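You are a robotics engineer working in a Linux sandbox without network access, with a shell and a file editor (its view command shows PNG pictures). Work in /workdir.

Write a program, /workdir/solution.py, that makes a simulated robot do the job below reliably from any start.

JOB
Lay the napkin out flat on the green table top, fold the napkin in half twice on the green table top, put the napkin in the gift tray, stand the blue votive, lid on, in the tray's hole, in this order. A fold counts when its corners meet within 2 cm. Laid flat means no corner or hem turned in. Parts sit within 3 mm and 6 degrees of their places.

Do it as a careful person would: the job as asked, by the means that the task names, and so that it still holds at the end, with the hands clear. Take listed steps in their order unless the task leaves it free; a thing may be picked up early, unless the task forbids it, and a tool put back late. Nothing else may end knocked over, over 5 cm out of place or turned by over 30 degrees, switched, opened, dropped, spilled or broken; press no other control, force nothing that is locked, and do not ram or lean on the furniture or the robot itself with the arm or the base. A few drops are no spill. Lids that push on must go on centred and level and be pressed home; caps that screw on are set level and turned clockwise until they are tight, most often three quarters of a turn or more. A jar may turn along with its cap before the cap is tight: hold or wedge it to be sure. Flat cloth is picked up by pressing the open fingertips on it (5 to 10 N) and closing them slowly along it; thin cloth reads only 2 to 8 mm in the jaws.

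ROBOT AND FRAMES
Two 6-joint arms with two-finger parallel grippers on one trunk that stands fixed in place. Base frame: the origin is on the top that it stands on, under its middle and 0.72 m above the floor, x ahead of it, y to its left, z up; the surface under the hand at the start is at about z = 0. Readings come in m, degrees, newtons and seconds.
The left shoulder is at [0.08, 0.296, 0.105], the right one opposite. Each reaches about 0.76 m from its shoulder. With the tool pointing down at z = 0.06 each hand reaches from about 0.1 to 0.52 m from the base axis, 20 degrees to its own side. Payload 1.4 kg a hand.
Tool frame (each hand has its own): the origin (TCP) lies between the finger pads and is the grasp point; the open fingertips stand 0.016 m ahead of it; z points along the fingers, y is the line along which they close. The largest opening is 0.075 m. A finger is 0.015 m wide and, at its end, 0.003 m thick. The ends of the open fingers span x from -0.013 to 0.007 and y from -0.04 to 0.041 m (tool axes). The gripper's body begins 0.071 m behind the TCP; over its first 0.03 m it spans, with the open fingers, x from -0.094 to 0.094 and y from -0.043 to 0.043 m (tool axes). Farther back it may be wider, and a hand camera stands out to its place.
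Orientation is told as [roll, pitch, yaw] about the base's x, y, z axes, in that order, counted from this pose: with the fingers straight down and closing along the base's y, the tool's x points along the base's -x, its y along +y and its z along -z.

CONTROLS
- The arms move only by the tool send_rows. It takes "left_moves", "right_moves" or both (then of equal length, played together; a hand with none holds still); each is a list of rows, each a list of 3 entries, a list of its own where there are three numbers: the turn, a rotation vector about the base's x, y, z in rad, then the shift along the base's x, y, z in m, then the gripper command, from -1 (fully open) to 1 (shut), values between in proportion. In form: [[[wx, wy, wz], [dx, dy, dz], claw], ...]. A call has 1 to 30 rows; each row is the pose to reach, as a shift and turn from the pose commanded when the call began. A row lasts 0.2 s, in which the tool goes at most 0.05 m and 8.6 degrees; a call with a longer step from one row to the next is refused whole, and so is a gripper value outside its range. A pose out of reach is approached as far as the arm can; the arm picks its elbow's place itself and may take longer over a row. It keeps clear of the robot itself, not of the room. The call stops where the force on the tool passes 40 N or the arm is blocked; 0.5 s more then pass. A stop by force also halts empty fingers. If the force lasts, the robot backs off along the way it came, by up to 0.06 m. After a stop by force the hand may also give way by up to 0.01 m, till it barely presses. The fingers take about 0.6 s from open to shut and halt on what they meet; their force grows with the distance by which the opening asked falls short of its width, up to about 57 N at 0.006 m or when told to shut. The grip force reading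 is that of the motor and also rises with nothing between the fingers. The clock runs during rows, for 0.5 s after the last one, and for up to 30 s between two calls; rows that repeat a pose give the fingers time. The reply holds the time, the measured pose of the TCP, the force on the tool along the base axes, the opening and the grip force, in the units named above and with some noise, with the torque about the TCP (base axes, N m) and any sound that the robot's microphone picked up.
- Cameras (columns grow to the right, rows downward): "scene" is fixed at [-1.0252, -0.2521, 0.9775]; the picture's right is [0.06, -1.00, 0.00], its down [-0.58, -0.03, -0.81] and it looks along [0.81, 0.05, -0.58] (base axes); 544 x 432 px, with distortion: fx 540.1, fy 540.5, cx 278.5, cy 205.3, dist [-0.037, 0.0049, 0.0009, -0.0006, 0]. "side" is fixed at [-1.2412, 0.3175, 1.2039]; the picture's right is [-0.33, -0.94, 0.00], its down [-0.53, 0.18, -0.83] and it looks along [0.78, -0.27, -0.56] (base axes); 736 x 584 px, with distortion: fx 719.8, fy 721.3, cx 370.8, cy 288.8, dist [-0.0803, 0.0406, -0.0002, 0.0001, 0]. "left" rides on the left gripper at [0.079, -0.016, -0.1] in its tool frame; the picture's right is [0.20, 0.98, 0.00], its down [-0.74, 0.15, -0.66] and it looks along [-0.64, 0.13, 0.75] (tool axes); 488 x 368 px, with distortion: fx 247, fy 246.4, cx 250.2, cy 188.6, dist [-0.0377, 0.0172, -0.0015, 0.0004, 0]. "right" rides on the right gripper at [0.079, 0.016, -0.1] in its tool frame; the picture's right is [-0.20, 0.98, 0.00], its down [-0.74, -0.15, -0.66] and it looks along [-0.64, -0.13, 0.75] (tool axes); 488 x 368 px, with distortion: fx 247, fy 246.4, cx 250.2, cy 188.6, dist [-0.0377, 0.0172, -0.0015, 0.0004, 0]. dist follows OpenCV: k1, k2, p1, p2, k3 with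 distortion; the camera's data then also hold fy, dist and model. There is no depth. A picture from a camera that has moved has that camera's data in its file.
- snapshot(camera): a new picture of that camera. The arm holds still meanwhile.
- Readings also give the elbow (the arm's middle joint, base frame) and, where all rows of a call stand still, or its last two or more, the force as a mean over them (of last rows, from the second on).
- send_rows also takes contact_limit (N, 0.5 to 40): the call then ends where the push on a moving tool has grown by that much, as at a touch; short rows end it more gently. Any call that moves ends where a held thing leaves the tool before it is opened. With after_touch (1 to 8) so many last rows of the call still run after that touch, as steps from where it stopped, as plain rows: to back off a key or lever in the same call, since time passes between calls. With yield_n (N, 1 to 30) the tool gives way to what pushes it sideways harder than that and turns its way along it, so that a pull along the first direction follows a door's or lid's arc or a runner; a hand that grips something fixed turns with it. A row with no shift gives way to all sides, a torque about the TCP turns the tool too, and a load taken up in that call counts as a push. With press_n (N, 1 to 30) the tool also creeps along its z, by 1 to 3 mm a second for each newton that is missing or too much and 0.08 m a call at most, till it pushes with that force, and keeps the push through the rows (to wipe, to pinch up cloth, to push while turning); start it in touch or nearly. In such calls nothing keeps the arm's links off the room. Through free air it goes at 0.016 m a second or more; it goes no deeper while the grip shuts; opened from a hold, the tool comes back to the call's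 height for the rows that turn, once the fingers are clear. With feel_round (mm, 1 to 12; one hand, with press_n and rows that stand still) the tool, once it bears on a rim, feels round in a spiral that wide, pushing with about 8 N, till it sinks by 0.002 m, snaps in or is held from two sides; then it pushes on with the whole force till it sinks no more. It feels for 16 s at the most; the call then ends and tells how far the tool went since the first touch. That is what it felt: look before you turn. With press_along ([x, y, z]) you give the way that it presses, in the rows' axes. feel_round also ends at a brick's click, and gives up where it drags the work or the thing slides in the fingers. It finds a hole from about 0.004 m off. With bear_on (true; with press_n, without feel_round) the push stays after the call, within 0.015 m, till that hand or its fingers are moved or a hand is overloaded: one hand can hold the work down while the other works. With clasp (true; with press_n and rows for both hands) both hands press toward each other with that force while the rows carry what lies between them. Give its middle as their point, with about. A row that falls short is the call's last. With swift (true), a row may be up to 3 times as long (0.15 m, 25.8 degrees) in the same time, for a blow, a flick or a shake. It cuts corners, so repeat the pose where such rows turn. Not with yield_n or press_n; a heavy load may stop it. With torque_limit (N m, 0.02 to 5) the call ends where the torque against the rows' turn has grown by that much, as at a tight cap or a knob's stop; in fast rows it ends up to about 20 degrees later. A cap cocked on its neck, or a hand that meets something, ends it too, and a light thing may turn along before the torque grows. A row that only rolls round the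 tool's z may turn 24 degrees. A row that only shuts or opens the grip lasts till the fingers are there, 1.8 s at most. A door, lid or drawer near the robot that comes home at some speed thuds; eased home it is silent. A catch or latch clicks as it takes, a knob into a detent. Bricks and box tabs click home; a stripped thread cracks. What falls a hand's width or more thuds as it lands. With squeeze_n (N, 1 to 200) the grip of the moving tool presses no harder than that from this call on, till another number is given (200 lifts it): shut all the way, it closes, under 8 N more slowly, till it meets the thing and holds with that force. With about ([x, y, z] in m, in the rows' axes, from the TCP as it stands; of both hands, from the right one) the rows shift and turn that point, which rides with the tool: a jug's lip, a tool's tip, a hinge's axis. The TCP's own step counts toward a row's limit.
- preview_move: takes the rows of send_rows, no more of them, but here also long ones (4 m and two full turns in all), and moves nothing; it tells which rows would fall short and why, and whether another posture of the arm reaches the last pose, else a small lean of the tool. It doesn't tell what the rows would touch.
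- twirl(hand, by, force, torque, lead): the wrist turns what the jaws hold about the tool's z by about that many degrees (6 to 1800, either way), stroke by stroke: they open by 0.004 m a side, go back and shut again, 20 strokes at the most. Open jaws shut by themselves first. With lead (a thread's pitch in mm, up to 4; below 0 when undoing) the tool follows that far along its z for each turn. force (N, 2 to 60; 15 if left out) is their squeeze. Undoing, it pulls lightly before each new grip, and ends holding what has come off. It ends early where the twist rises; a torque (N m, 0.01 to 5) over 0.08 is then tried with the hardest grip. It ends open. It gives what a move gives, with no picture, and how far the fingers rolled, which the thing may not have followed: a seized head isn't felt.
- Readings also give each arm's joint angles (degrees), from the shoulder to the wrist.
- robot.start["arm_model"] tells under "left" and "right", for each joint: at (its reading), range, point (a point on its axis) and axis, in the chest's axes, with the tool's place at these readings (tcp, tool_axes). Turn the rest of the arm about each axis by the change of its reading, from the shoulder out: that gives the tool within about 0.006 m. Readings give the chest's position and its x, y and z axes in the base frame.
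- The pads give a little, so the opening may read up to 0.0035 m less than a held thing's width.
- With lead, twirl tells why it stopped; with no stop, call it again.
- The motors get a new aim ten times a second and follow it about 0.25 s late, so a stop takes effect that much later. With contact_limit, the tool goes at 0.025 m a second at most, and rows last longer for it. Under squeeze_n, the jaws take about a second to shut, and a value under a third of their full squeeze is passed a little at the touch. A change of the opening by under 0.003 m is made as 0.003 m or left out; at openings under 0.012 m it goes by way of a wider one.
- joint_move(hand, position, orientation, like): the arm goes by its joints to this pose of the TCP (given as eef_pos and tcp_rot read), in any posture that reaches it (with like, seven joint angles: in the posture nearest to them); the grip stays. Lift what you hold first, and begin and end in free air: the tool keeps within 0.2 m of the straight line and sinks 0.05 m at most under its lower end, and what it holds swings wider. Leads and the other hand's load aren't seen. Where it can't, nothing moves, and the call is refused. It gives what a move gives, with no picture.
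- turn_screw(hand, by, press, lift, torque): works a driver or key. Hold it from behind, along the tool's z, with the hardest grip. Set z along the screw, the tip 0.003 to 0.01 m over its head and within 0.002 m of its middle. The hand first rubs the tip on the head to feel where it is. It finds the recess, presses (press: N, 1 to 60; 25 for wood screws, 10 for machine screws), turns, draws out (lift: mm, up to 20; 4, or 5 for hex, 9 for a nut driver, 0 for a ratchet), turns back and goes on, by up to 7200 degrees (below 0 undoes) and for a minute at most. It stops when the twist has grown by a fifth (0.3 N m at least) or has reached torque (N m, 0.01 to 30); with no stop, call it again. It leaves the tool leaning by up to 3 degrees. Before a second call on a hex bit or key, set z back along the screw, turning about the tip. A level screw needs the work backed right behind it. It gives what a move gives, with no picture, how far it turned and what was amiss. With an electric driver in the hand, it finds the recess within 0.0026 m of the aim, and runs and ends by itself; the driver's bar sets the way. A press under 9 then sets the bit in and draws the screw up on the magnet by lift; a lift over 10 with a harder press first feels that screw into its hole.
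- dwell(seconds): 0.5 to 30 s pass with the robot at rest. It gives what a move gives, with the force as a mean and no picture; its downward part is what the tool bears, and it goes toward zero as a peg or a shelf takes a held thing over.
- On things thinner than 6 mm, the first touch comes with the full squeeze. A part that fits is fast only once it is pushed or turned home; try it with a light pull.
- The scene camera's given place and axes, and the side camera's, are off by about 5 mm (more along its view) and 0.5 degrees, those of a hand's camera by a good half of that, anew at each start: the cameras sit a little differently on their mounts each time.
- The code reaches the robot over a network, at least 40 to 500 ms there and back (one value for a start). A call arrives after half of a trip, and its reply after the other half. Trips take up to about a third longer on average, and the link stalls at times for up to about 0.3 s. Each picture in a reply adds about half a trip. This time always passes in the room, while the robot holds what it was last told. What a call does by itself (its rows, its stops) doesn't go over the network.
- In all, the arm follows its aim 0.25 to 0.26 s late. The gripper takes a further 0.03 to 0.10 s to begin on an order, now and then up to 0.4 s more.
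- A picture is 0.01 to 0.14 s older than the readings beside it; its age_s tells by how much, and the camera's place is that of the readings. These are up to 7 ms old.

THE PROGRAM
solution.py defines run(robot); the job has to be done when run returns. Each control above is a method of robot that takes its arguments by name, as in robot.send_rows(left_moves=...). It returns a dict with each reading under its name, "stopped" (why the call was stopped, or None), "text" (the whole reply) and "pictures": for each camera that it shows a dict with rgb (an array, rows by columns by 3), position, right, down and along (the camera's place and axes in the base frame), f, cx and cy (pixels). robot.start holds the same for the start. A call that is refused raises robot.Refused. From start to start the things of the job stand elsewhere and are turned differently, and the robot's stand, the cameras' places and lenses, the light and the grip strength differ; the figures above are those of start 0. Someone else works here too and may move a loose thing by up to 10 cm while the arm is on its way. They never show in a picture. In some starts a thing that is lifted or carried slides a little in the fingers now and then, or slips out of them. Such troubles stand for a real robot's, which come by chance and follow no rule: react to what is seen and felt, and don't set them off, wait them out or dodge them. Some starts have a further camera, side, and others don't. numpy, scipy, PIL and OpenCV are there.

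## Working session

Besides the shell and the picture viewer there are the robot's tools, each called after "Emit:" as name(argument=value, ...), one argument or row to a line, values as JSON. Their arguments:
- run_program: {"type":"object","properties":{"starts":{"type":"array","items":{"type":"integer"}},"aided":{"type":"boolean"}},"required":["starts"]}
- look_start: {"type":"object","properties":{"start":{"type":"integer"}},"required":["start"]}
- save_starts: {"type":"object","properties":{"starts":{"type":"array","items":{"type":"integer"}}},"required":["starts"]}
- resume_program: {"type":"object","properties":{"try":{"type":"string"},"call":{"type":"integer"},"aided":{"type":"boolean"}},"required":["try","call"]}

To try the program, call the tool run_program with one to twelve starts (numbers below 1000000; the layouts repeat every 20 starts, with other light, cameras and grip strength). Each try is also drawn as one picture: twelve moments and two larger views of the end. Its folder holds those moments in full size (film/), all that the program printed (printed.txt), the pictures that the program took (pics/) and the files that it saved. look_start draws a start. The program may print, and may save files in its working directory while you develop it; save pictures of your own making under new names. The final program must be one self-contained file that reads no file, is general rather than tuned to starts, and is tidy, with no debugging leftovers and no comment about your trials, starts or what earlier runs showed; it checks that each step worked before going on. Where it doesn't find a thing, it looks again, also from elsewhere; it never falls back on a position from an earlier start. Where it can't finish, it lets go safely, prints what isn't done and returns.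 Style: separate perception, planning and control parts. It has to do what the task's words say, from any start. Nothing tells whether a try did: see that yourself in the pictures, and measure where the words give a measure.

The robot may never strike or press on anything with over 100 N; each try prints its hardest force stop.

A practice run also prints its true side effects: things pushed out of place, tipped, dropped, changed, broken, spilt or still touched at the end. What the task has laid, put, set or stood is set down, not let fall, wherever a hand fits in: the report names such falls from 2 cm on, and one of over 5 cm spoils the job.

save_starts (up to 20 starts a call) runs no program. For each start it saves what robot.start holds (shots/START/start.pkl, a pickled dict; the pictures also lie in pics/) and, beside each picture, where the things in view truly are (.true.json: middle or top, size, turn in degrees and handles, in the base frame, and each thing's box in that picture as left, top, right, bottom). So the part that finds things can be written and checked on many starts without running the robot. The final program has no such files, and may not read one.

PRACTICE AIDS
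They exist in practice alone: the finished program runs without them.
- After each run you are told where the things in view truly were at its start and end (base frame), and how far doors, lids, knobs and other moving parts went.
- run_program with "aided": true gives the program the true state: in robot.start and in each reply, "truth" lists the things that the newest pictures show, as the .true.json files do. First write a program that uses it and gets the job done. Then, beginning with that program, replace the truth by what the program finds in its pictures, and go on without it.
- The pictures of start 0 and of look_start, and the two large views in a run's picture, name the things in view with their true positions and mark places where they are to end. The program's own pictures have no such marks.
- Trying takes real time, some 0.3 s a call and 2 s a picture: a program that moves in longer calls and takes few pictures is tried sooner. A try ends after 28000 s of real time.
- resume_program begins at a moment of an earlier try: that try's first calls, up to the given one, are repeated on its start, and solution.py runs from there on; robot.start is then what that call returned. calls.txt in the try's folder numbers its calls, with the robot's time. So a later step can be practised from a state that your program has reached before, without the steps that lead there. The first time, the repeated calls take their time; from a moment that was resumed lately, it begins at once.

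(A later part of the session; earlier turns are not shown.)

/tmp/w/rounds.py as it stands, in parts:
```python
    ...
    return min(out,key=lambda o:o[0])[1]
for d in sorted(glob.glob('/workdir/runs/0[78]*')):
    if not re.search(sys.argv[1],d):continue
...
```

```bash
cd /workdir; sed -i 's#runs/0\[78\]\*#runs/*#' /tmp/w/rounds.py; python3 /tmp/w/rounds.py '093_'; cat src/k_flatplan.py
```

```text
093:160 pp-3 0.31 pp-5 0.38 Cp+3 0.59 0.54 CC+2 0.87 0.87 CC-0 0.61 CC+1 [0.93 1 11 1^ 1]
093:161 pp-2 0.35 CC+1 [0.91 3 9 3 4] [0.91 3 4 3 10] 0.87 CC+2 [0.91 16 74 11 27] [0.91 15 73 10 25] CC+2 0.86 0.82 pC+1 [0.95 3 5 2 27] [0.94 4 4 0 28] [0.94 4 5 2 26] CC+5 [0.89 11 31 4 9] [0.91 5 7 2 25]
093:162 pp-3 0.30 pp-3 X 0.30 pp-3 0.39 CC+1 0.82 CC+1 0.85 CC+2 0.69 CC-4 0.53 0.53 CC+4 X 0.53 pp-2 X 0.53 pp-4 0.45
093:163 pp-2 0.38 Cp+2 0.61 CC+1 0.70 CC+1 0.77 CC+2 0.76 0.70 Cp+2 [0.92 7 14^ 7 58^] [0.92 5 27^ 7 12^] CC-0 0.63 0.63 CC-3 0.62 CC+0 [0.96 3 13 3 0] [0.95 2 12 3 0]
093:164 pp-3 0.34 CC+1 [0.96 2 9 0 2] [0.96 2 9 0 2] CC+4 X [0.96 2 9 0 2] 0.87 CC+2 [0.95 2 7 1 2] [0.95 2 7 1 2] CC-11 [0.91 1 17 73 16] CC+0 [0.94 3 7 5 28] [0.94 3 7 5 29] [0.93 7 8 2 29] CC+4 0.70 0.72 Cp+2 X 0.72
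093:165 pp-2 0.27 pp-3 0.59 CC+1 0.77 0.75 pC+2 [0.89 3 18 16 39^] [0.90 9 30 4 7^] CC-1 0.60 CC+1 [0.97 0 12 1 1]
093:166 pp-2 0.40 CC+0 [0.95 1 4 6 3]
093:167 pp-2 0.59 CC+1 [0.91 2 2 0 53] [0.91 2 1 0 49] CC-0 0.63 0.63 pC+1 [0.96 1 0 1 6]
093:168 pp-2 0.35 pC+2 X 0.35 pp-4 0.40 0.40 Cp+2 0.75 0.72 CC+2 0.86 0.82 CC+4 0.86 0.85 CC-0 0.60
093:169 pp-2 0.32 CC+1 0.42 CC+1 X 0.31 pp-2 0.40 pp-3 0.45 pC+2 [0.90 17^ 66^ 1 16^] [0.90 16^ 65^ 1 15^] CC+3 [0.90 15^ 33 5^ 11^] 0.85 CC+2 [0.90 6^ 52 4^ 10^] 0.85 CC+1 [0.95 4^ 49^ 2 6^] [0.94 5^ 16^ 1 6^]
093:170 pp-2 0.31 Cp+1 X 0.26 pp-2 0.53 CC+1 0.83 0.82 CC+2 0.83 CC+0 0.80 CC+2 X 0.80 CC-4 [0.95 6 24^ 7 6] [0.95 5 5^ 19 2]
093:171 pp-2 X 0.24 pp-2 0.40 CC+0 0.57 CC+1 [0.94 0^ 15 3 2]
class Lay:
    """A way to lay the cloth down: the held edge runs along y through `point`, with that share of it on the first
    hold's side, and the rest trails from it away from the robot (`trail` 1) or toward it (-1). In a lay that is
    `turned`, the cloth doubles back under the held edge, so that its other end lies near the robot, underside up."""

    def __init__(self, point, share, trail, worth=1.0, turned=False):
        self.point, self.share, self.trail, self.worth, self.turned = np.array(point), share, trail, worth, turned
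        self.line, self.hands = -trail * np.pi / 2, HANDS[::trail]

    def places(self, width):
        return [self.point + (s - self.share) * width * heading(self.line) for s in (0, 1)]


NEAR_LAY, FAR_LAY = Lay([0.064, 0.0], 0.5, 1), Lay([0.34, 0.0], 0.5, -1, 0.6)       # between the mast and the sill
HEAP_LAY = Lay([0.315, 0.0], 0.5, -1, 0.6)
CORNER_LAYS = Lay([0.064, 0.138], 0, 1), Lay([0.064, -0.138], 1, 1)       # the side at the held corner stays in reach
TURNED_LAY = Lay([0.197, 0.0], 0.5, 1, turned=True)


class Gather:
    """Draws a corner away from the wall, where no hand can stand upright on it: the fingers ruck up the cloth
    behind the corner, the nearer one standing still."""

    FROM, STROKE = 0.335, 0.055

    def __init__(self, hold, arms):
        corner = hold.corner
        way = min((*corner.sides, corner.inward), key=lambda direction: direction[0])
        found = easiest_pinch(arms, Across(corner.point + 0.07 * way + 0.022 * corner.inward, bearing(way), FULL_OPENING))
        self.hand, self.start = found or (None, None)
        self.shift = self.STROKE * way

    def __bool__(self):
        return self.hand is not None

    def moves(self, start):
        """From where the hand has touched down."""
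        way = at_height(unit(self.start.gather), 0.0)
        return [Move(start + way * stroke / 2, opening=FULL_OPENING - stroke) for stroke in np.linspace(0, self.STROKE, 5)[1:]]


class Spread:
    """Two holds on one edge, the cloth lying to the left of the way from the first to the second. They are at most
    `widest` apart on the cloth, and `whole` if they are surely the edge's ends. `promise` tells what spreading them will do."""

    def __init__(self, holds, widest, promise, lays, whole=False):
        self.holds, self.widest, self.promise, self.lays, self.whole = holds, widest, promise, lays, whole
        self.carry = self.lay = self.gathers = None

    def repeats(self, pair):
        return cdist([hold.point for hold in self.holds], pair).min(1).max() < 0.05

    def plan(self, arms, may_gather=True):
        """Chooses how to lay the cloth down and how to hold it; returns the worth of that."""
        self.gathers = [Gather(hold, arms) if may_gather and hold.corner and hold.point[0] > Gather.FROM else None for hold in self.holds]
        holds = [hold.shifted(gather.shift) if gather else hold for hold, gather in zip(self.holds, self.gathers)]
        line, best = bearing(self.holds[1].point - self.holds[0].point), 0.0
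        for lay in self.lays:
            swing = wrap(lay.line - line)
            if abs(swing) < np.radians(115) and lay.worth > best:
                goals = [hold.moved(place, swing + wrap(line + back - hold.line))
                         for hold, place, back in zip(holds, lay.places(self.widest), (0.0, np.pi))]
                carry = Carry(arms, dict(zip(lay.hands, holds)), dict(zip(lay.hands, goals)))
                worth = lay.worth / (1 + 0.02 * carry.cost + (carry.cost / 8) ** 3)
                if worth > best:
                    best, self.carry, self.lay = worth, carry, lay
        return self.promise * best * (0.85 if any(self.gathers) else 1.0)

    def after_gathers(self, napkin, arms):
        """The same spread with its corners where they have got to; None if it cannot be made."""
        holds, corners = [], [corner for corner in napkin.corners() if corner.score > 0.15]
        for side, (hold, gather) in enumerate(zip(self.holds, self.gathers)):
            hold = hold.shifted(gather.shift) if gather else hold
            near = [c for c in corners if np.linalg.norm(c.point - hold.point) < (0.06 if gather else 0.03)]
            holds.append(Hold.at_corner(near[0], side) if near and self.holds[side].corner else hold)
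        spread = Spread(holds, self.widest, self.promise, self.lays, self.whole)
        return spread if spread.plan(arms, may_gather=False) else None

    def region(self):
        """Points all over where the cloth will lie."""
        first, second = self.lay.places(min(self.widest, SIDE) + 0.04)
        back, ahead = (-0.13, 0.11) if self.lay.turned else (0.0, self.lay.trail * SIDE)
        return np.array([at_height(first + (second - first) * a + [back + (ahead - back) * b, 0.0], 0.0)
                         for a in np.linspace(0, 1, 5) for b in np.linspace(0, 1, 5) if a in (0, 1) or b in (0, 0.5, 1)])


class Hang:
    """The way of the two hands that hold a spread, from their `aims` on the table up and down again."""

    FARTHEST = 0.38        # hanging cloth stays in front of the sill
    SWEEP = 0.018          # the hands land moving toward each other, so that the corners beside them trail outward

    def __init__(self, spread, arms, aims):
        self.arms, self.carry, self.trail = arms, spread.carry, np.array([spread.lay.trail, 0.0])
        self.points, self.yaws = {h: aims[h][0] for h in HANDS}, {h: yaw_of(aims[h][1]) for h in HANDS}
        left, right = (self.carry.lay[h].place + self.carry.lay[h].gather for h in HANDS)
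        self.taken, self.laid, self.end = (self.points["left"] - self.points["right"])[:2], left - right, (left + right) / 2
        self.widest = np.linalg.norm(self.laid) + 0.028
        self.gap = min(np.linalg.norm(self.taken), self.widest)
        self.top = 0.31 if spread.whole else 0.33       # a corner may hang lower than a side is long
        self.over, self.turned = np.array([0.21, self.end[1]]), spread.lay.turned

    def stage(self, centre, z, gap=None, done=1.0):
        """The hands that share of the way through their turn; one that would be too far swings round the other."""
        gap = gap or self.gap
        across = gap * heading(bearing(self.taken) + done * wrap(bearing(self.laid) - bearing(self.taken)))
        places = {h: centre + SIGN[h] * across / 2 for h in HANDS}
        near, far = sorted(HANDS, key=lambda h: places[h][0])
        places[near][0] = np.clip(places[near][0], 0.07, self.FARTHEST)
        ahead = min(abs(across[0]), self.FARTHEST - places[near][0])
        places[far] = places[near] + [ahead, SIGN[far] * np.sign(across[1]) * np.sqrt(gap ** 2 - ahead ** 2)]
        back = wrap(bearing(places["left"] - places["right"]) - bearing(across))
        return {h: Move.easy(self.arms[h], at_height(places[h], z), self.yaws[h] + done * self.carry.turns[h] + back) for h in HANDS}

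    def lift(self):
        middle = (self.points["left"] + self.points["right"])[:2] / 2
        return [{h: Move(self.points[h] + UP * 0.04) for h in HANDS}, self.stage((2 * middle + self.over) / 3, 0.15, done=0.35),
                self.stage((middle + 2 * self.over) / 3, 0.24, done=0.7), self.stage(self.over, self.top)]

    def stretched(self):
        return self.stage(self.over, self.top, self.widest)

    def shake(self):
        return [self.stage(self.over + [x, 0.0], self.top + z) for x, z in [(0.04, 0.02), (-0.04, 0.0)] * 3]

    def ready(self):
        return self.stage(np.array([0.228 if self.trail[0] > 0 else 0.07, self.end[1]]), self.top)

    def lay(self):
        """Stages and speeds. Toward the wall the hem is tossed out under the sill, so that it is drawn back taut."""
        if self.turned:
            way = [(0.096, self.top, 0.34), (0.096, self.top - 0.005, 0.17), (0.101, 0.09 + self.top / 2, 0.4), (0.315, 0.085, 0.17)]
        elif self.trail[0] > 0:
            way = [(0.36, self.top, 0.34), (0.36, self.top - 0.005, 0.17), (0.355, 0.09 + self.top / 2, 0.4)]
        else:
            way = [(0.036, self.top - 0.025, 0.1), (0.08, self.top - 0.06, 0.17)]
        way.append((self.end[0] + 0.044 * self.trail[0], 0.035, 0.17))
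        stages = [(self.stage(np.array([x, self.end[1]]), z), speed) for x, z, speed in way]
        for run, z, sweep in ((0.02, 0.022, 0.0), (0.004, 0.012, 0.55 * self.SWEEP), (0.0, 0.008, self.SWEEP)):
            centre, half = self.end + run * self.trail, (self.gap / 2 - sweep) * unit(self.laid)
            stages.append(({h: Move(tip_over(centre + SIGN[h] * half, z, p.axes), p.axes) for h, p in self.carry.lay.items()}, 0.17))
        return stages

    def releases(self):
        """The pinches to undo at the end, which also takes back the sweep."""
        return {h: Pinch(p.place, p.axes, p.opening, p.gather - 0.75 * SIGN[h] * self.SWEEP * unit(self.laid))
                for h, p in self.carry.lay.items()}


def hold_at_end(napkin, point, line):
    """A hold where the outline comes to an end, be that a corner or not."""
    points = napkin.points[:, :2]
    return Hold(point, bearing(points[np.linalg.norm(points - point, axis=1) < 0.05].mean(0) - point), line, care=1.0)


def outermost(napkin, direction, line):
    """A hold at the end of the cloth that lies farthest in that direction."""
    return hold_at_end(napkin, napkin.points[np.argmax(napkin.points[:, :2] @ heading(direction)), :2], line)


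def soundness(*corners):
    """From 0 to 1: how safely the corners can be held. A pinch on a flawed corner creases it further."""
    return np.prod([np.interp(corner.score, [0.1, 0.6], [0.4, 1.0]) for corner in corners])


def turning_spreads(napkin):
    """For a napkin with little amiss but a corner tucked under, which no hanging undoes: turned over, it can be wiped out."""
    if napkin.nearly_flat and (flaws := napkin.flaws()):
        corners = napkin.square_corners()
        promise = soundness(corners[3], corners[0]) * (3.0 if any(flaw.vertex[0] > 0.2 for flaw in flaws) else 2.0)
        yield Spread((Hold.at_corner(corners[3], 0), Hold.at_corner(corners[0], 1)), SIDE, promise, [TURNED_LAY], True)


def corner_spreads(napkin, corners):
    """Spreads by two corners that may be neighbours: they lay the napkin out."""
    for a, b in itertools.permutations(corners, 2):
        apart, line = np.linalg.norm(b.point - a.point), bearing(b.point - a.point)
        holds = Hold.at_corner(a, 0), Hold.at_corner(b, 1)
        askew = max(abs(wrap(holds[0].line - line)), abs(wrap(holds[1].line - line - np.pi)))
        if not 0.22 < apart < SIDE + 0.02 or askew > np.radians(55):
            continue
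        off = np.linalg.norm(napkin.edge_from(a, 0) - b.point, axis=1)
        length = max(np.argmin(off) * TopView.CELL, apart) if off.min(initial=1.0) < 0.01 else max(apart, SIDE - 0.03)
        agree = napkin.squarish or (a.hemmed_side, b.hemmed_side) == ((0, 1) if a.hem == b.hem else (1, 0))
        promise = soundness(a, b) * np.interp(SIDE - length, [0.0, 0.035, 0.09], [1.7, 1.1, 0.6])
        promise *= (1.0 if agree else 0.7) * napkin.edge_likeness(a.point, b.point) / (1 + 0.3 * askew)
        yield Spread(holds, SIDE, promise, [NEAR_LAY] if napkin.nearly_flat else [NEAR_LAY, FAR_LAY], agree and length > SIDE - 0.03)


def edge_spreads(napkin, corners):
    """Spreads by a corner and the far end of one of its edges: they bare the edge on its other side."""
    for corner, side in itertools.product(corners, (0, 1)):
        edge, sense = napkin.edge_from(corner, side), 1 - 2 * side
        end = max(edge, key=lambda point: point @ heading(bearing(corner.sides[side]) + 0.1 * sense), default=corner.point)
        apart, line = np.linalg.norm(end - corner.point), bearing(end - corner.point)
        bend = sense * wrap(line - bearing(corner.sides[side]))
        if apart > 0.21 and np.radians(-20) < bend < np.radians(36):
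            holds = Hold.at_corner(corner, side), hold_at_end(napkin, end, line + np.pi)
            promise = corner.score ** 0.6 * np.interp(apart, [0.21, 0.28], [0.6, 0.9]) * (1 - (bend / np.radians(55)) ** 2)
            promise *= napkin.edge_likeness(*(corner.point, end)[::sense]) * (0.6 if napkin.squarish else 1.0)
            yield Spread(holds[::sense], SIDE + 0.005, promise, [CORNER_LAYS[side], FAR_LAY])


def blind_spreads(napkin):
    """Spreads by the two ends of a heap: a corner then hangs lowest, and comes to lie open toward the robot."""
    for line in np.radians([90, 70, 110, 50, 130, 30, 150]):
        holds = outermost(napkin, line + np.pi, line), outermost(napkin, line, line + np.pi)
        apart = np.linalg.norm(holds[1].point - holds[0].point)
        if apart > 0.19:
            promise = (0.4 + 0.5 * min(apart, SIDE)) * np.interp(napkin.area / SIDE ** 2, [0.4, 0.7], [1.0, 0.5])
            yield Spread(holds, SIDE + 0.05, promise, [HEAP_LAY])


def best_spread(napkin, arms, tried):
    """The most promising spread that the arms can make, or None. The pairs of points in `tried` have been of little use."""
    heaped = napkin.area < 0.31 * SIDE ** 2
    corners = [c for c in (napkin.square_corners() if napkin.squarish else napkin.corners()) if c.score > (0.9 if heaped else 0.08 if napkin.squarish else 0.15)][:6]
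    spreads = [*turning_spreads(napkin), *corner_spreads(napkin, corners), *edge_spreads(napkin, corners), *blind_spreads(napkin)]
    for spread in spreads:
        spread.promise *= 0.7 ** sum(spread.repeats(pair) for pair in tried)
    best, best_worth = None, 0.08
    for spread in sorted(spreads, key=lambda s: -s.promise):
        if spread.promise > best_worth:
            worth = spread.plan(arms)
            if worth > best_worth:
                best, best_worth = spread, worth
    return best


def best_streak(napkin, arms, tried, directions=YAWS[::3]):
    """The hand and the pinch for picking the cloth up by its end in one of the directions, or None."""
    options = []
    for direction, (hand, arm) in itertools.product(directions, arms.items()):
        hold = outermost(napkin, direction, direction + np.pi)
        grips = Grips(arm, hold)
        if len(grips.q):
            stale = sum(cdist([hold.point], pair).min() < 0.05 for pair in tried)
            outlying = np.linalg.norm(hold.point - napkin.points[:, :2].mean(0))
            options.append((0.2 * grips.costs[0] + stale - 5 * outlying, hand, hold.pinch(grips.axes[0])))
    return min(options, key=lambda option: option[0])[1:] if options else None


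class Wipe:
    """Smooths a corner that stands up or is turned over. One finger pins the cloth, while the other skims outward
    over it and then presses the corner down."""

    LEAST, TILT = 0.012, np.radians(5)

    def __init__(self, flaw, arms):
        begin = np.clip(2 * flaw.depth + 0.014, 0.04, 0.068)        # of the outer finger, from the vertex
        self.stroke = min(begin - 0.008, FULL_OPENING - self.LEAST)
        hold = Across(flaw.vertex + (begin - self.stroke) * flaw.inward, bearing(flaw.inward), self.LEAST + self.stroke)
        self.hand, end = easiest_pinch(arms, hold) or (None, None)
        if self.hand:
            self.inward = at_height(unit(end.gather), 0.0)
            self.start = Pinch(end.place + self.stroke / 2 * self.inward[:2], end.axes, self.LEAST)

    def moves(self, start, axes):
        """From where the hand has touched down."""
        moves = []
        for share, tilt in [(share, self.TILT) for share in np.linspace(0.0, 1.0, 6)] + [(1.0, 0.0)] * 3:
            opening = self.LEAST + self.stroke * share
            point = start - self.inward * self.stroke / 2 * share + UP * tilt * opening / 2
            moves.append(Move(point, turn(tilt * np.cross(UP, self.inward)) @ axes, opening))
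        return moves
```

```bash
cd /workdir; cat src/k_foldplan.py src/m_hands.py
```

```text
class Abreast:
    """Both hands on a line through `centre`, the left one ahead in the direction `line`, each closing across it.
    They lean `apart` (left, right), and `tilt` (left, right) makes the fingers point to the right of the line.
    With their cameras turned `inward`, hands that differ in tilt can be close together without leaning apart."""

    def __init__(self, centre, line, z, apart=0.0, tilt=0.0, inward=False):
        self.centre, self.line, self.z, self.inward = np.array(centre), line, z, inward
        self.apart, self.tilt = (dict(zip(HANDS, np.radians(np.broadcast_to(x, 2)))) for x in (apart, tilt))

    def axes(self, hand):
        along = at_height(heading(self.line), 0.0)
        yaw = self.line - np.pi * ((hand == "left") != self.inward)
        return turn(-self.tilt[hand] * along) @ turn(SIGN[hand] * self.apart[hand] * np.cross(UP, along)) @ tool_axes(yaw)

    def move(self, hand, gap):
        return Move(at_height(self.centre + SIGN[hand] * gap / 2 * heading(self.line), self.z), self.axes(hand))


class Fold:
    """A fold made from the middle: both hands pinch the cloth on the line of the fold and lift it till its two halves
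    hang side by side (`lift`), then draw it down onto the table (`lay`). The half on the trailing side ends on top."""

    FLICK = (0.02, 0.172), (0.144, 0.168), (0.214, 0.168), (0.123, 0.082), (0.06, 0.035), (0.022, 0.026), (0.0, 0.013)
    FLICK_SPEEDS = [0.69] * 4 + [0.15] * 2

    def __init__(self, places, openings, stripes, apart, stretch, inward=False, skew=np.zeros(2)):
        places = {h: places[h] + SIGN[h] * skew for h in HANDS}
        self.centre, self.line = (places["left"] + places["right"]) / 2, bearing(places["left"] - places["right"])
        self.gap, self.inward = np.linalg.norm(places["left"] - places["right"]) + stretch + 0.001, inward
        stand = Abreast(self.centre, self.line, 0.0, apart, 0.0, inward)
        stripes = stripes if abs(stripes @ heading(self.line)) < 0.5 else None
        self.pinches = {h: Pinch(places[h], stand.axes(h), opening, SIGN[h] * stretch * heading(self.line), None, stripes, SIGN[h] * skew)
                        for h, opening in zip(HANDS, openings)}
        self.lift, self.lay, self.trail = [], [], 0.0

    def landing(self, end, trail, apart, tilts):
        """The stages from where the cloth hangs free to where the fold lies at `end`. The halves' ends curl outward when
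        they leave the table and would land turned under, so a flick swings them out along `trail` as they come down."""
        self.trail = trail
        return [Abreast(end + run * heading(trail), trail + np.pi / 2, z, lean, tilt, self.inward)
                for (run, z), lean, tilt in zip(self.FLICK, apart, tilts)]

    def region(self):
        """Points all over where the folded napkin will lie."""
        end, half = self.lay[-1], (self.gap / 2 + 0.03) * heading(self.lay[-1].line)
        return np.array([at_height(end.centre + share * half + run * heading(self.trail), 0.0)
                         for share in np.linspace(-1, 1, 5) for run in (-0.02, 0.07, 0.16)])


def first_fold(napkin, wider):
    """For the flat napkin, with pinches that much wider than the least. The strip is laid with its open side away from the robot."""
    corners, places = napkin.quadrangle(), {}
    for hand, near, far in (("right", *corners[:2]), ("left", *corners[:1:-1])):
        hidden = SIDE - np.linalg.norm(near - far)       # in ripples; the larger ones lie in the near half
        places[hand] = far + unit(near - far) * (SIDE / 2 - 0.1 * hidden - 0.4 * min(hidden, 0.007))
    across = unit(places["left"] - places["right"])
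    fold = Fold({h: places[h] - SIGN[h] * 0.018 * across for h in HANDS}, [0.032 + wider] * 2, napkin.stripe_way(), 7, 0.007)
    top, *fold.lay = fold.landing(np.array([0.138, 0.0]), 0.0, (14, 14, 14, 12, 9, 7, 4), (10, 25, 38, 18, 5, 3, -2))
    fold.lift = [Abreast(fold.centre, fold.line, z, apart, tilt) for z, apart, tilt in ((0.1, 10, 0), (0.172, 14, 12))] + [top]
    return fold


def second_fold(napkin, wider):
    """For the strip. The right hand takes its open side, and the fold is laid toward the right.
    The line between the pinches is a little skew, as the top half swings toward the open side when it lands."""
    corners = napkin.quadrangle()
    along = unit(corners[3] - corners[0])       # the first fold's own line, which is to come to lie on itself
    middle, across = corners.mean(0), left_of(along)
    near, far = (crossing(middle, across, a, b - a) for a, b in (corners[::3], corners[1:3]))
    fold = Fold({"right": far + 0.025 * across, "left": near - 0.016 * across}, (0.032 + wider, 0.052 + wider),
                napkin.stripe_way(), (0, -4), 0.0, inward=True, skew=0.0018 * along)
    top, *fold.lay = fold.landing(np.array([0.19, -0.1]), np.radians(87), [0] * 7,
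                                  [(-5, 34)] * 3 + [(-3, 37)] * 2 + [(0, 40), (0, 42)])
    fold.lift = [Abreast(fold.centre, fold.line, z, (0, -2), tilt, True) for z, tilt in ((0.09, (-3, 37)), (0.17, (-7, 33)))] + [top]
    return fold


class Delivery:
    """The folded napkin's way into the tray. One hand pinches the corner in which both folds meet and draws it
    diagonal first, so low that the rest trails and its open edges come last."""

    OPENING, INSET, AHEAD = 0.048, 0.017, 0.05        # the pinch is that far ahead of the napkin's middle

    def __init__(self, arm, corners):
        self.arm, self.diagonal = arm, unit(unit(corners[1] - corners[0]) + unit(corners[3] - corners[0]))
        gather = self.diagonal * self.OPENING / 2
        place = corners[0] + self.INSET * self.diagonal + gather
        facing = arm.facing(place)
        yaw = facing + max(wrap(bearing(self.diagonal) - np.pi / 2 - facing), -1.95)
        self.pinch = Pinch(place, tool_axes(yaw), self.OPENING, gather)

    def _move(self, xy, z, way):
        outreach = np.linalg.norm(xy - self.arm.chain.foot)
        lean = heading(self.arm.facing(xy)) * 2.4 * max(outreach - 0.42, 0.0)
        return Move(at_height(xy, z), tool_axes(bearing(way) + np.pi / 2, lean))

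    @staticmethod
    def _end(tray):
        """Where the pinch is to end, and the direction of the compartment's diagonal toward the robot."""
        ahead = -tray.axes[:2, 0]
        way = unit(ahead - left_of(ahead))
        return tray.at(BED_MIDDLE)[:2] + Delivery.AHEAD * way, way

    def approach(self, tray):
        """Along the table, round the arm's foot, to just before the tray."""
        start, foot = self.pinch.place + self.pinch.gather, self.arm.chain.foot
        return [Move(at_height(start, 0.012)), self._move(start + [0.0, -0.05], 0.018, heading(np.radians(-105))),
                self._move(foot + [0.17, 0.08], 0.02, heading(np.radians(-70))), self._move(foot + [0.23, -0.1], 0.02, heading(np.radians(-75)))]

    def entry(self, tray):
        """Up over the tray's far corner, along the diagonal and down into the compartment."""
        end, way = self._end(tray)
        corner = end - 0.22 * way
        before = corner - 0.1 * heading(bearing(way) + np.radians(53))
        return [self._move(before, 0.05, corner - before), self._move(corner, 0.055, heading(bearing(way) + np.radians(25)))] + [
            self._move(end - run * way, z, way) for run, z in ((0.15, 0.055), (0.08, 0.045), (0.02, 0.025), (0.0, 0.015))]

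    def release(self, tray):
        end, way = self._end(tray)
        return Pinch(end, None, self.OPENING, -way * self.OPENING / 2)
class Hands:
    """What the hands do with cloth."""

    PINCH_PRESS, RELEASE_PRESS, SQUEEZE = 7.5, 3, 52
    THINNEST, TIGHT = 0.0004, 0.0045       # openings: with any cloth, and with all layers clamped

    def __init__(self, motion, eyes):
        self.motion, self.eyes = motion, eyes

    def park(self, hand, aside=0.12, roll=0.0):
        """Takes the hand out of the other one's way, to that far outside its own foot."""
        motion, arm = self.motion, self.motion.arms[hand]
        point = at_height(arm.chain.foot + [0.15, SIGN[hand] * aside], 0.15)
        motion.travel({hand: arm.reach(point, arm.easy_axes(point, arm.facing(point) + roll)[None])[0][0]}, FULL_OPENING)

    def holds_cloth(self, *hands):
        return all(self.THINNEST < self.motion.reading(h, "opening") < 0.02 for h in hands)

    def through(self, stages, **options):
        """Takes both hands through the stages; returns whether they got there with the cloth."""
        stopped = self.motion.go({h: [stage[h] for stage in stages] for h in HANDS}, slack=0.06, **options)
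        if stopped == "fell short":
            stopped = self.motion.go(stages[-1], slack=0.06)
        return not stopped and self.holds_cloth(*HANDS)

    def press(self, moves, force, speed=0.18, least_rows=3, **options):
        """Sets the fingers on the table just below them and plays the moves, keeping up their push."""
        motion = self.motion
        paths = motion.plan(moves, speed, least_rows)[0]
        motion.play({h: [(motion.aimed_joints(h), motion.opening[h])] * 5 + path for h, path in paths.items()},
                    rest=1, press_n=force, press_along=[0, 0, -1], **options)

    def hover(self, pinches):
        """Brings the open hands above their pinches."""
        postures, neighbour = {}, None
        for hand, pinch in pinches.items():
            arm = self.motion.arms[hand]
            q, reached = arm.reach(at_height(pinch.place, 0.004), pinch.axes[None])
            postures[hand], miss = arm.follow(at_height(pinch.place, 0.07), pinch.axes, q[0], neighbour)
            neighbour = arm.balls(postures[hand])
            if not reached[0] or miss > 0.02:
                return False
        return not self.motion.travel(postures, FULL_OPENING, floor=0.06)

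    def look_again(self, hand, pinch, napkin):
        """Aims the pinch anew from close by. Returns whether the cloth is still where it was."""
        view = self.eyes.picture(hand)
        close = ClothView(view, pinch.place, 0.11, self.eyes.open_table)
        if pinch.stripes is not None:
            pinch.place = close.stripe_start(pinch.place - pinch.beside, pinch.stripes) + pinch.beside
        if pinch.corner:
            offsets = [c.point - pinch.corner.point for c in close.corners() if c.score > 0.6 * pinch.corner.score]
            offset = min(offsets, key=np.linalg.norm, default=np.ones(2))
            if np.linalg.norm(offset) < 0.012:
                pinch.place = pinch.place + offset
                return True
        return not (napkin and napkin.has_moved(view))

    def come_down(self, pinches, napkin):
        """Brings the open fingers down onto the cloth, unless it no longer lies as the map shows it."""
        return self.hover(pinches) and all(self.look_again(h, p, napkin) for h, p in pinches.items()) and self.touch_down(pinches)

    def touch_down(self, pinches):
        motion = self.motion
        above = {h: Move(tip_over(p.place, 0.018, p.axes), p.axes, p.opening) for h, p in pinches.items()}
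        return not (motion.go(above, speed=0.12, least_rows=2, rest=1) or
                    motion.go({h: motion.leading(h, tip_over(p.place, 0.006, p.axes), p.axes) for h, p in pinches.items()}, least_rows=2))

    def pinch(self, pinches, napkin=None, tries=3):
        """Pinches up the cloth; returns whether all the hands hold it. A hand that comes up empty tries again."""
        motion = self.motion
        down = self.come_down(pinches, napkin)
        for tries_left in reversed(range(tries)):
            if not down:
                break
            self.press({h: [Move(motion.aim(h)[0] + at_height(p.gather, 0.0) * share, opening=p.opening * (1 - share))
                            for share in (0.5, 1.0)] for h, p in pinches.items()}, self.PINCH_PRESS, squeeze_n=self.SQUEEZE)
            pinches = {h: p.bolder() for h, p in pinches.items() if not self.holds_cloth(h)}
            if not pinches:
                return True
            if tries_left:
                motion.go({h: Move(motion.aim(h)[0] + UP * 0.018, opening=0.02) for h in pinches}, least_rows=3)
                down = self.touch_down(pinches)
        return False

    def unpinch(self, pinches, wider=0.014):
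        """Undoes pinches on the table, the fingers wiping the cloth back to where they took it from."""
        motion = self.motion
        moves = {}
        for hand, pinch in pinches.items():
            start, wipe = motion.aim(hand)[0], at_height(pinch.gather, 0.0) * (1 + wider / pinch.opening)
            moves[hand] = [Move(motion.arms[hand].off_foot(start - wipe * share), opening=(pinch.opening + wider) * share)
                           for share in (0.4, 0.7, 1.0)]
        self.press(moves, self.RELEASE_PRESS)

    def put_down(self, pinches):
        """Lowers whatever the hands hold to the table and lets go."""
        motion = self.motion
        shut = {h: p for h, p in pinches.items() if motion.opening[h] < 0.02}
        aims = {h: motion.aim(h) for h in shut}
        if any(point[2] > 0.02 for point, _ in aims.values()):
            middle = np.mean([point for point, _ in aims.values()], axis=0)
            shift = np.array([np.clip(middle[0] - middle[2], 0.14, 0.28) - middle[0], 0.0])
            motion.go({h: Move.easy(motion.arms[h], at_height(point[:2] + shift, 0.012), yaw_of(axes)) for h, (point, axes) in aims.items()},
                      slack=0.06)
            motion.go({h: Move(opening=Hold.OPENING) for h in shut}, least_rows=3)
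        elif shut:
            self.unpinch(shut, wider=0.004)

    def draw_out(self, hand):
        """Hangs the cloth from the one hand that holds it, draws it across the middle of the table and lets go."""
        motion, (point, axes) = self.motion, self.motion.aim(hand)
        way = [at_height(point, max(point[2], 0.12))]
        way += [[0.22, SIGN[hand] * y, z] for y, z in ((-0.14, 0.4), (0.0, 0.2), (0.13, 0.04), (0.17, 0.012))]
        if motion.go({hand: [Move.easy(motion.arms[hand], place, yaw_of(axes)) for place in way]}, speed=0.22, slack=0.06):
            return False
        return not motion.go({hand: Move(opening=Hold.OPENING)}, least_rows=3)

    def streak(self, hand, pinch, napkin):
        """Draws the cloth out from one pinch."""
        self.park(OTHER[hand])
        done = self.pinch({hand: pinch}, napkin) and self.draw_out(hand)
        self.put_down({hand: pinch})
        return done

    def spread(self, spread, napkin):
        """Hangs the cloth from two pinches, draws it taut and lays it down. If a hand loses it, the other draws it out."""
        if self.pinch(spread.carry.take, napkin):
            hang = Hang(spread, self.motion.arms, {h: self.motion.aim(h) for h in HANDS})
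            if self.hang_up(hang) and self.lay_down(hang):
                self.unpinch(hang.releases())
                return True
            for hand in HANDS:
                if self.holds_cloth(hand) and not self.holds_cloth(OTHER[hand]) and self.motion.aim(hand)[0][2] > 0.06:
                    self.park(OTHER[hand])
                    self.draw_out(hand)
        self.put_down(spread.carry.take)
        return False

    def wipe(self, wipe, napkin):
        hand = wipe.hand
        self.park(OTHER[hand])
        if self.come_down({hand: wipe.start}, napkin):
            self.press({hand: wipe.moves(*self.motion.aim(hand))}, self.RELEASE_PRESS, least_rows=1)

    def gather(self, gather, napkin):
        hand = gather.hand
        self.park(OTHER[hand])
        if self.come_down({hand: gather.start}, napkin):
            self.press({hand: gather.moves(self.motion.aim(hand)[0])}, self.RELEASE_PRESS, least_rows=1)
            self.motion.go({hand: Move(self.motion.aim(hand)[0] + UP * 0.05)})

    def gap(self):
        return float(np.linalg.norm((self.motion.tip("left")[0] - self.motion.tip("right")[0])[:2]))

    def hang_up(self, hang):
        """Lifts the cloth and draws it taut; returns whether it hangs so."""
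        if not self.through(hang.lift(), speed=0.2):
            return False
        self.through([hang.stretched()], contact_limit=7)
        hang.gap = np.clip(self.gap() - 0.003, hang.gap, hang.widest)
        return self.holds_cloth(*HANDS)

    def lay_down(self, hang):
        """Shakes the cloth out, lets it come to rest and lays it down."""
        stages, speeds = zip(*hang.lay())
        return (self.through(hang.shake() + [hang.ready()], speed=[0.5] * 6 + [0.15], rest=5)
                and self.through(stages, speed=speeds))

    def pinch_in_turn(self, fold, napkin):
        """For pinches too close for two upright hands: the right hand goes first and stays tilted out of the way."""
        motion, tilted = self.motion, Abreast(fold.centre, fold.line, 0.0, -2, 42, fold.inward).axes("right")
        self.park("left", aside=-0.02, roll=-1.6)
        if not self.pinch({"right": fold.pinches["right"]}, napkin, tries=1):
            return False
        place = motion.aim("right")[0]
        if motion.reading("right", "opening") > self.TIGHT:        # a flat-topped loop props the jaws open; tilted loosely, it collapses
            motion.go({"right": [Move(at_height(place, 0.006), opening=0.013), Move(at_height(place, 0.011), tilted)]}, least_rows=2)
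            motion.go({"right": Move(opening=0.0)}, least_rows=2)
        else:
            motion.go({"right": [Move(at_height(place, 0.007)), Move(at_height(place, 0.014), tilted)]})
        return self.holds_cloth("right") and self.pinch({"left": fold.pinches["left"]}, tries=1)

    def fold(self, fold, napkin):
        """Makes the fold; returns whether the cloth was held till it lay on the table."""
        motion = self.motion
        if self.pinch_in_turn(fold, napkin) if fold.inward else self.pinch(fold.pinches, napkin, tries=1):
            lift, lay = ([{h: stage.move(h, fold.gap) for h in HANDS} for stage in stages] for stages in (fold.lift, fold.lay))
            if self.through(lift, speed=0.13, rest=2) and self.through(lay, speed=fold.FLICK_SPEEDS):
                back = at_height(-heading(fold.trail), 0.0)
                motion.go({h: Move(motion.aim(h)[0] + 0.012 * back, opening=0.025) for h in HANDS}, least_rows=4)
                motion.go({h: [Move(motion.aim(h)[0] + 0.025 * back + UP * z) for z in (0.003, 0.06)] for h in HANDS}, speed=0.1)
                return True
        self.put_down(fold.pinches)
        return False

    def deliver(self, hand, delivery, napkin, tray, find_tray):
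        """Draws the folded napkin into the tray, which `find_tray` finds again on the way."""
        motion = self.motion
        if self.pinch({hand: delivery.pinch}, napkin) and not motion.go({hand: delivery.approach(tray)}, speed=0.12, rest=1):
            tray = find_tray()
            if self.holds_cloth(hand) and not motion.go({hand: delivery.entry(tray)}, speed=0.12):
                self.unpinch({hand: delivery.release(tray)}, wider=0.004)
                return True
        self.put_down({hand: delivery.pinch})
        return False
```

```bash
cd /workdir; cat src/i_cloth.py
```

```text
SIDE, LAYER = 0.312, 0.0022              # the napkin, and how thick a layer of it lies
STRIPE_PERIOD, STRIPE_WIDTH = 0.039, 0.0097


@functools.lru_cache(maxsize=2)
def level_grid(x, y, reach_x, reach_y, z, cell):
    steps = [np.arange(middle - reach, middle + reach - cell / 2, cell) for middle, reach in ((x, reach_x), (y, reach_y))]
    return np.dstack(np.meshgrid(*steps, [z])).astype(np.float32)


class TopView:
    """A picture laid onto a level plane, one cell a millimetre; x runs along the columns."""

    CELL = 0.001

    def __init__(self, view, centre, reach, z=0.001):
        self.view, self.z = view, z
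        self.origin = np.asarray(centre[:2], float) - reach
        self.points = level_grid(*centre[:2], *np.broadcast_to(reach, 2), z, self.CELL)
        bands = np.array_split(self.points, 8)        # to spare memory
        self.pixels = np.concatenate([view.project(band).astype(np.float32) for band in bands])
        self.seen = view.shows(self.pixels)
        self.red = self.layer(view.colours.red)

    def layer(self, image):
        return cv2.remap(image, self.pixels, None, cv2.INTER_LINEAR)

    def at(self, layer, xy):
        return sample_at(layer.astype(np.float32, copy=False), (np.asarray(xy) - self.origin) / self.CELL)

    def outline(self, mask):
        """The mask's outer contours, anticlockwise, with points a millimetre apart."""
        loops = []
        for contour in cv2.findContours(mask.astype(np.uint8), cv2.RETR_EXTERNAL, cv2.CHAIN_APPROX_NONE)[0]:
            if len(contour) > 40:
                points = ndimage.gaussian_filter1d(contour[::-1, 0] * self.CELL + self.origin, 1.2, axis=0, mode="wrap")
                arc = np.r_[0, np.cumsum(np.linalg.norm(np.diff(points, axis=0), axis=1))]
                even = np.arange(0, arc[-1], self.CELL)
                loops.append(np.c_[np.interp(even, arc, points[:, 0]), np.interp(even, arc, points[:, 1])])
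        return loops


class Corner:
    """A pointed place of the cloth's outline. `sides` are the directions of its two edges, the
    cloth lying to the left of the first; `score` tells how much it looks like a corner of the napkin."""

    def __init__(self, point, sides, score, hem=None, hemmed_side=None, eye=None):
        self.point, self.sides, self.score = point, sides, score
        self.hem, self.hemmed_side = hem, hemmed_side     # white hem or not; the side that the stripes run along
        self.eye = eye

    @property
    def inward(self):
        return unit(self.sides.sum(0))


class Flaw:
    """A corner that should reach to `vertex`, while the cloth begins only `depth` from there."""

    def __init__(self, vertex, inward, depth):
        self.vertex, self.inward, self.depth = vertex, inward, depth


class ClothView(TopView):
    """The napkin in one picture."""

    def __init__(self, view, centre, reach, open_table, z=0.001):
        super().__init__(view, centre, reach, z)
        self.seen &= open_table(self.points, view.place)
        self._mend_clipping()
        orange = (self.layer(view.colours.orange.astype(np.float32)) > 0.5) & self.seen
        orange = cv2.morphologyEx(orange.astype(np.uint8), cv2.MORPH_OPEN, np.ones((3, 3), np.uint8))
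        near = cv2.distanceTransform(1 - orange, cv2.DIST_L2, 3) < 0.016 / self.CELL
        self.cloth = ndimage.binary_opening((self.red > 0.135) & near & self.seen, iterations=2)
        self.table = self.seen & (self.red < 0.135)
        self.area = self.cloth.sum() * self.CELL ** 2

    def _mend_clipping(self):
        """Where the picture clips, white stripes lose their hue, and glare on the table looks like them."""
        level = self.layer(self.view.colours.brightest)
        disc = cv2.getStructuringElement(cv2.MORPH_ELLIPSE, (17, 17))
        glare = cv2.morphologyEx(((level > 226) & (self.red < 0.3)).astype(np.uint8), cv2.MORPH_OPEN, disc)
        glare = ndimage.binary_dilation(glare, iterations=6) & (self.red < 0.3)
        self.red = np.where(glare, 0.0, np.maximum(self.red, 0.25 * np.clip((level - 226) / 20, 0, 1))).astype(np.float32)

    def grain(self):
        """The stripes' direction, as complex numbers with four times its angle, so that along and across are alike."""
        slope = sum(ndimage.gaussian_filter(self.red, 1.5, order) * part for order, part in (((0, 1), 1), ((1, 0), 1j)))
        return slope ** 4 / (np.abs(slope) ** 2 + 1e-12) * ndimage.binary_erosion(self.cloth, iterations=6)

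    def stripe_start(self, point, way):
        """Where a white stripe begins, going that way, if one does so close to the point; else the point."""
        steps = np.arange(-0.02, 0.03, 0.0005)
        band = point + steps[:, None, None] * way + np.linspace(-0.008, 0.008, 5)[:, None] * left_of(way)
        shown = self.at(self.cloth, band) + 1e-6
        red = np.average(self.at(self.red, band), axis=1, weights=shown)
        stripe, offsets = np.convolve(red, np.full(20, 0.05), "valid"), steps[:-19]
        start = int(np.argmin(np.where(np.abs(offsets) < 0.012, stripe, np.inf)))
        plain = shown.max(1)[start - 6:start + 26].min() > 0.5 and stripe[start] < min(stripe[start - 1], stripe[start + 1], np.median(red) - 0.2)
        return point + offsets[start] * way if plain else point

    def edge_line(self, points):
        """A point and the direction of the line through a piece of outline, and how far the piece strays from it."""
        along = unit(points[-1] - points[0])
        outward, steps = np.array([along[1], -along[0]]), np.arange(-0.005, 0.0041, 0.0005)
        points = points + half_way(self.at(self.red, points[:, None] + steps[:, None] * outward), steps)[:, None] * outward
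        middle = points.mean(0)
        direction = np.linalg.svd(points - middle, full_matrices=False)[2][0]
        direction *= np.sign(direction @ along)
        return middle, direction, float(np.std((points - middle) @ left_of(direction)))

    def corners(self):
        found = []
        for loop in self.outline(self.cloth):
            ahead, behind = np.roll(loop, -11, 0) - loop, np.roll(loop, 11, 0) - loop
            angle = (np.arctan2(behind[:, 1], behind[:, 0]) - np.arctan2(ahead[:, 1], ahead[:, 0])) % (2 * np.pi)
            for i in np.nonzero((angle == ndimage.minimum_filter1d(angle, 21, mode="wrap")) & (angle < np.radians(135)))[0]:
                around = np.roll(loop, 30 - i, 0)[:61]
                outside = loop[i] + 0.006 * np.array([heading(a) for a in np.linspace(0, 6.28, 12)])
                if len(around) == 61 and self.at(self.seen, outside).min() > 0.5:
                    found.append(self._judge(around))
        return sorted(found, key=lambda c: -c.score)

    def _judge(self, around):
        """The corner at the middle of 61 points of outline."""
        (a, first, stray_a), (b, second, stray_b) = self.edge_line(around[35:50]), self.edge_line(around[11:26])
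        sides, apex = np.array([first, -second]), around[30]
        angle = (bearing(sides[1]) - bearing(sides[0])) % (2 * np.pi)
        point = apex
        if np.radians(50) < angle < np.radians(140):
            point = crossing(a, first, b, second)
        blunt = max((apex - point) @ unit(sides.sum(0)) - 0.003, 0.0)
        if blunt > 0.003:
            point = apex
        steps = np.arange(0.003, 0.046, 0.0015)
        u, v = np.meshgrid(steps, steps, indexing="ij")
        patch = point + u[..., None] * sides[0] + v[..., None] * sides[1]
        red = self.at(self.red, patch)
        whiteness = np.clip((np.percentile(red, 75) * 0.93 - red) / 0.36, 0, 1)
        weight = np.exp(-(u * u + v * v) / (2 * 0.02 ** 2)) * self.at(self.seen, patch)
        missing = np.average(red < 0.135, weights=weight + 1e-9)
        fits = []
        for hemmed_side, depth in enumerate((v, u)):
            for hem in (True, False):
                phase = wrap((depth if hem else -depth) - STRIPE_WIDTH / 2, STRIPE_PERIOD)
                phase = np.where(hem | (depth > STRIPE_WIDTH), phase, 1.0)
                white = np.clip((STRIPE_WIDTH / 2 - np.abs(phase)) / 0.004 + 0.5, 0, 1)
                fits.append((np.average(np.abs(white - whiteness), weights=weight + 1e-9), hem, hemmed_side))
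        misfit, hem, hemmed_side = min(fits)
        faults = np.array([(angle - np.pi / 2) / np.radians(14), blunt / 0.002, max(stray_a, stray_b) / 0.0009,
                           misfit / 0.2, missing / 0.2])
        corner = Corner(point, sides, float(1 / (1 + 0.25 * faults @ faults) ** 2), hem, hemmed_side, self.view.place)
        corner.faults = faults
        return corner


class ClothMap:
    """The napkin as several pictures show it together."""

    def __init__(self, centre, reach, open_table):
        self.centre, self.reach, self.open_table = centre, reach, open_table
        self.views = []

    def add(self, view):
        latest = ClothView(view, self.centre, self.reach, self.open_table)
        self.views.append(latest)
        self.table = np.any([v.table for v in self.views], axis=0)
        self.cloth = np.any([v.cloth for v in self.views], axis=0) & ~self.table
        if self.cloth.any():
            self.cloth &= largest_part(ndimage.binary_dilation(self.cloth, iterations=25))
        self.points = latest.points[self.cloth].astype(float)
        self.area = self.cloth.sum() * latest.CELL ** 2

    def near_end(self):
        """The map of only that part of the cloth which is nearest to the robot."""
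        part = ClothMap([self.points[:, 0].min() + 0.03, self.centre[1]], (0.06, 0.3), self.open_table)
        for seen in self.views:
            part.add(seen.view)
        return part

    def region(self):
        """Points all over the cloth and a little beyond."""
        box = self.rectangle()[0]
        box = box + 0.02 * np.array([unit(point - box.mean(0)) for point in box])
        return np.array([at_height(a + (b - a) * share, 0.0) for a, b in zip(box, np.roll(box, -1, 0)) for share in np.arange(0, 1, 0.25)]
                        + [at_height(box.mean(0), 0.0)])

    def unseen_rim(self):
        """Points next to the cloth that no picture has shown yet."""
        grid = self.views[0]
        rim = ndimage.binary_dilation(self.cloth, iterations=10) & ~np.any([v.seen for v in self.views], axis=0)
        points = grid.points[rim]
        return points[self.open_table(points, np.array([0.2, 0.0, 1.0]))]

    def corners(self):
        """All pictures' corners, best first, each only once."""
        kept = []
        for corner in sorted((c for v in self.views for c in v.corners()), key=lambda c: -c.score):
            if all(np.linalg.norm(corner.point - k.point) > 0.014 for k in kept):
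                kept.append(corner)
        return kept

    @property
    def squarish(self):
        return self.area > 0.68 * SIDE ** 2 and self.rectangle()[1] > 0.78

    @property
    def nearly_flat(self):
        return self.area > 0.91 * SIDE ** 2 and self.squarish

    def square_corners(self):
        """The four corners of a napkin that lies nearly open, judged also by how well they fill out its quadrangle."""
        box, points, seen, found = self.quadrangle(), self.points[:, :2], self.corners(), []
        for i, vertex in enumerate(box):
            sides = np.array([unit(box[(i + 1) % 4] - vertex), unit(box[i - 1] - vertex)])
            depth = (points - vertex) @ unit(sides.sum(0))
            tip = points[depth < depth.min() + 0.002].mean(0)
            fill = 1 / (1 + (max(depth.min(), 0.0) / 0.012) ** 2)
            near = [c for c in seen if np.linalg.norm(c.point - tip) < 0.014 or c.score > 0.5 and np.linalg.norm(c.point - vertex) < 0.07]
            if near and near[0].score > 0.5:
                found.append(near[0])
            else:
                found.append(Corner(tip, sides, fill * (0.3 + 0.6 * (near[0].score if near else 0.0))))
        return found

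    def edge_likeness(self, start, end):
        """From 0 to 1: whether the cloth lies to the left of that line, with its stripes along or across it."""
        along = unit(end - start)
        share, depth = ((self.views[0].points[..., :2] - start) @ direction for direction in (along, left_of(along)))
        band = self.cloth & (depth > 0.0) & (depth < 0.05) & (share > 0.0) & (share < np.linalg.norm(end - start))
        grain = np.concatenate([view.grain()[band] for view in self.views])
        square = np.real(grain.sum() * np.exp(-4j * bearing(along))) / (np.abs(grain).sum() + 1e-9)
        return np.interp(square, [-0.5, 0.3], [0.4, 1.0]) * np.mean(depth[self.cloth] > -0.02) ** 1.5

    def edge_from(self, corner, side):
        """The outline from a corner on, along one of its sides, for as long as it leads away from it."""
        loops = self.views[0].outline(self.cloth)
        if not loops:
            return np.zeros((0, 2))
        loop = min(loops, key=lambda points: np.linalg.norm(points - corner.point, axis=1).min())[::1 - 2 * side]
        points = np.roll(loop, -np.argmin(np.linalg.norm(loop - corner.point, axis=1)), 0)[:340]
        distance = np.linalg.norm(points - corner.point, axis=1)
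        astray = np.nonzero((np.maximum.accumulate(distance) > distance + 0.006)
                            | (distance < 0.8 * np.arange(len(points)) * TopView.CELL - 0.012))[0]
        return points[:astray[0]] if len(astray) else points

    def has_moved(self, view):
        """Whether a new picture shows bare table well inside the cloth's outline, which is vague for a heap."""
        tolerance = 0.008 if self.rectangle()[1] > 0.88 else 0.024
        inside = cv2.distanceTransform(self.cloth.astype(np.uint8), cv2.DIST_L2, 3) > tolerance / TopView.CELL
        seen = ClothView(view, self.centre, self.reach, self.open_table)
        steep = np.linalg.norm(seen.points - view.place, axis=-1) < 1.7 * view.place[2]
        return np.sum(inside & steep & seen.table) > 300

    def rectangle(self):
        """The smallest rectangle round the cloth: its corners, anticlockwise, and the share that the cloth fills."""
        box = cv2.boxPoints(cv2.minAreaRect(self.points[:, :2].astype(np.float32) * 1000)).astype(float) / 1000
        box = box[np.argsort([bearing(p - box.mean(0)) for p in box])]
        return box, self.area / np.prod(np.linalg.norm(box[1:3] - box[:2], axis=1) + TopView.CELL)

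    def side_points(self, start, end):
        """Points of the outline near that side of the rectangle as the pictures show them, and how much each is to be trusted."""
        outward, depths = -left_of(unit(end - start)), np.arange(-0.004, 0.04, 0.001)
        thickness, steps = LAYER * min(SIDE ** 2 / self.area, 4), np.arange(-0.005, 0.0041, 0.0005)
        points, weights = [], []
        for station, view in itertools.product(np.linspace(start, end, 36)[3:-3], self.views):
            inside = view.at(self.cloth, station - depths[:, None] * outward) > 0.5
            line = station + (np.arange(0.012, -0.008, -0.001) - depths[np.argmax(inside)])[:, None] * outward
            cloth = view.at(view.cloth, line) > 0.5
            if inside.any() and cloth.any() and not cloth[0] and view.at(view.seen, line[3:]).min() > 0.5:
                edge = line[np.argmax(cloth)]
                slant = (edge - view.view.place[:2]) @ outward / view.view.place[2]
                shift = half_way(view.at(view.red, edge + steps[:, None] * outward)[None], steps)[0]
                points.append(edge + (shift - thickness * max(slant, 0.0)) * outward)
                weights.append(1 / (1 + (slant / 0.25) ** 2) ** 2)
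        return np.array(points), np.array(weights)

    def side_line(self, start, end):
        """A point and the direction of the line along the outline near that side of the rectangle."""
        along, (points, weights) = unit(end - start), self.side_points(start, end)
        if len(points) < 8:
            return start, along
        run, depth, misses = (points - start) @ along, (points - start) @ left_of(along), 0.0
        for _ in range(6):
            slope, offset = np.polyfit(run, depth, 1, w=np.sqrt(weights / np.hypot(misses, 0.001)))
            misses = depth - slope * run - offset
        return start + offset * left_of(along), unit(along + slope * left_of(along))

    def quadrangle(self):
        """Where the lines along the cloth's four sides meet: near right, far right, far left, near left."""
        box = self.rectangle()[0]
        lines = [self.side_line(start, end) for start, end in zip(box, np.roll(box, -1, 0))]
        return np.array([crossing(*lines[i - 1], *lines[i]) for i in range(4)])

    def flaws(self):
        """For a napkin that lies nearly open: the corners that are not out and flat, the worst first."""
        box, corners, found = self.quadrangle(), self.corners(), []
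        for i, vertex in enumerate(box):
            inward = unit(unit(box[(i + 1) % 4] - vertex) + unit(box[i - 1] - vertex))
            depths = np.arange(-0.02, 0.08, 0.001)
            lines = vertex + depths[:, None, None] * inward + np.linspace(-0.004, 0.004, 3)[:, None] * left_of(inward)
            depth = depths[np.argmax(self.views[0].at(self.cloth, lines).max(1) > 0.5)]
            score = max((c.score for c in corners if np.linalg.norm(c.point - vertex) < 0.02), default=0.0)
            if score < (0.25 if depth < 0.009 else 0.7):
                found.append(Flaw(vertex, inward, depth))
        return sorted(found, key=lambda flaw: -flaw.depth)

    def stripe_way(self):
        """The direction from the whitest hem into the cloth. Going that way, a white stripe starts at the napkin's middle."""
        box, hems = self.quadrangle(), []
        for start, end in zip(box, np.roll(box, -1, 0)):
            inward = left_of(unit(end - start))
            band = np.linspace(start, end, 60)[6:-6, None] + np.arange(0.002, 0.009, 0.001)[:, None] * inward
            reds = np.concatenate([view.at(view.red, band)[view.at(view.cloth, band) > 0.5] for view in self.views])
            hems.append((reds.mean() if len(reds) else np.inf, inward))
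        return min(hems, key=lambda hem: hem[0])[1]

    def lies_neat(self, folds):
        """Whether the outline is that of the napkin lying flat with all its corners out, or with so many true folds."""
        size = SIDE * np.array([(1, 1), (0.5, 1), (0.5, 0.5)][folds])
        if not 0.953 < self.area / size.prod() < 1.25:
            return False
        box = self.quadrangle()
        sides = np.linalg.norm(box - np.roll(box, -1, 0), axis=1).reshape(2, 2)
        if np.abs(sides - size).max() > (0.021, 0.018, 0.02)[folds]:
            return False
        return folds > 0 or not self.flaws()
```

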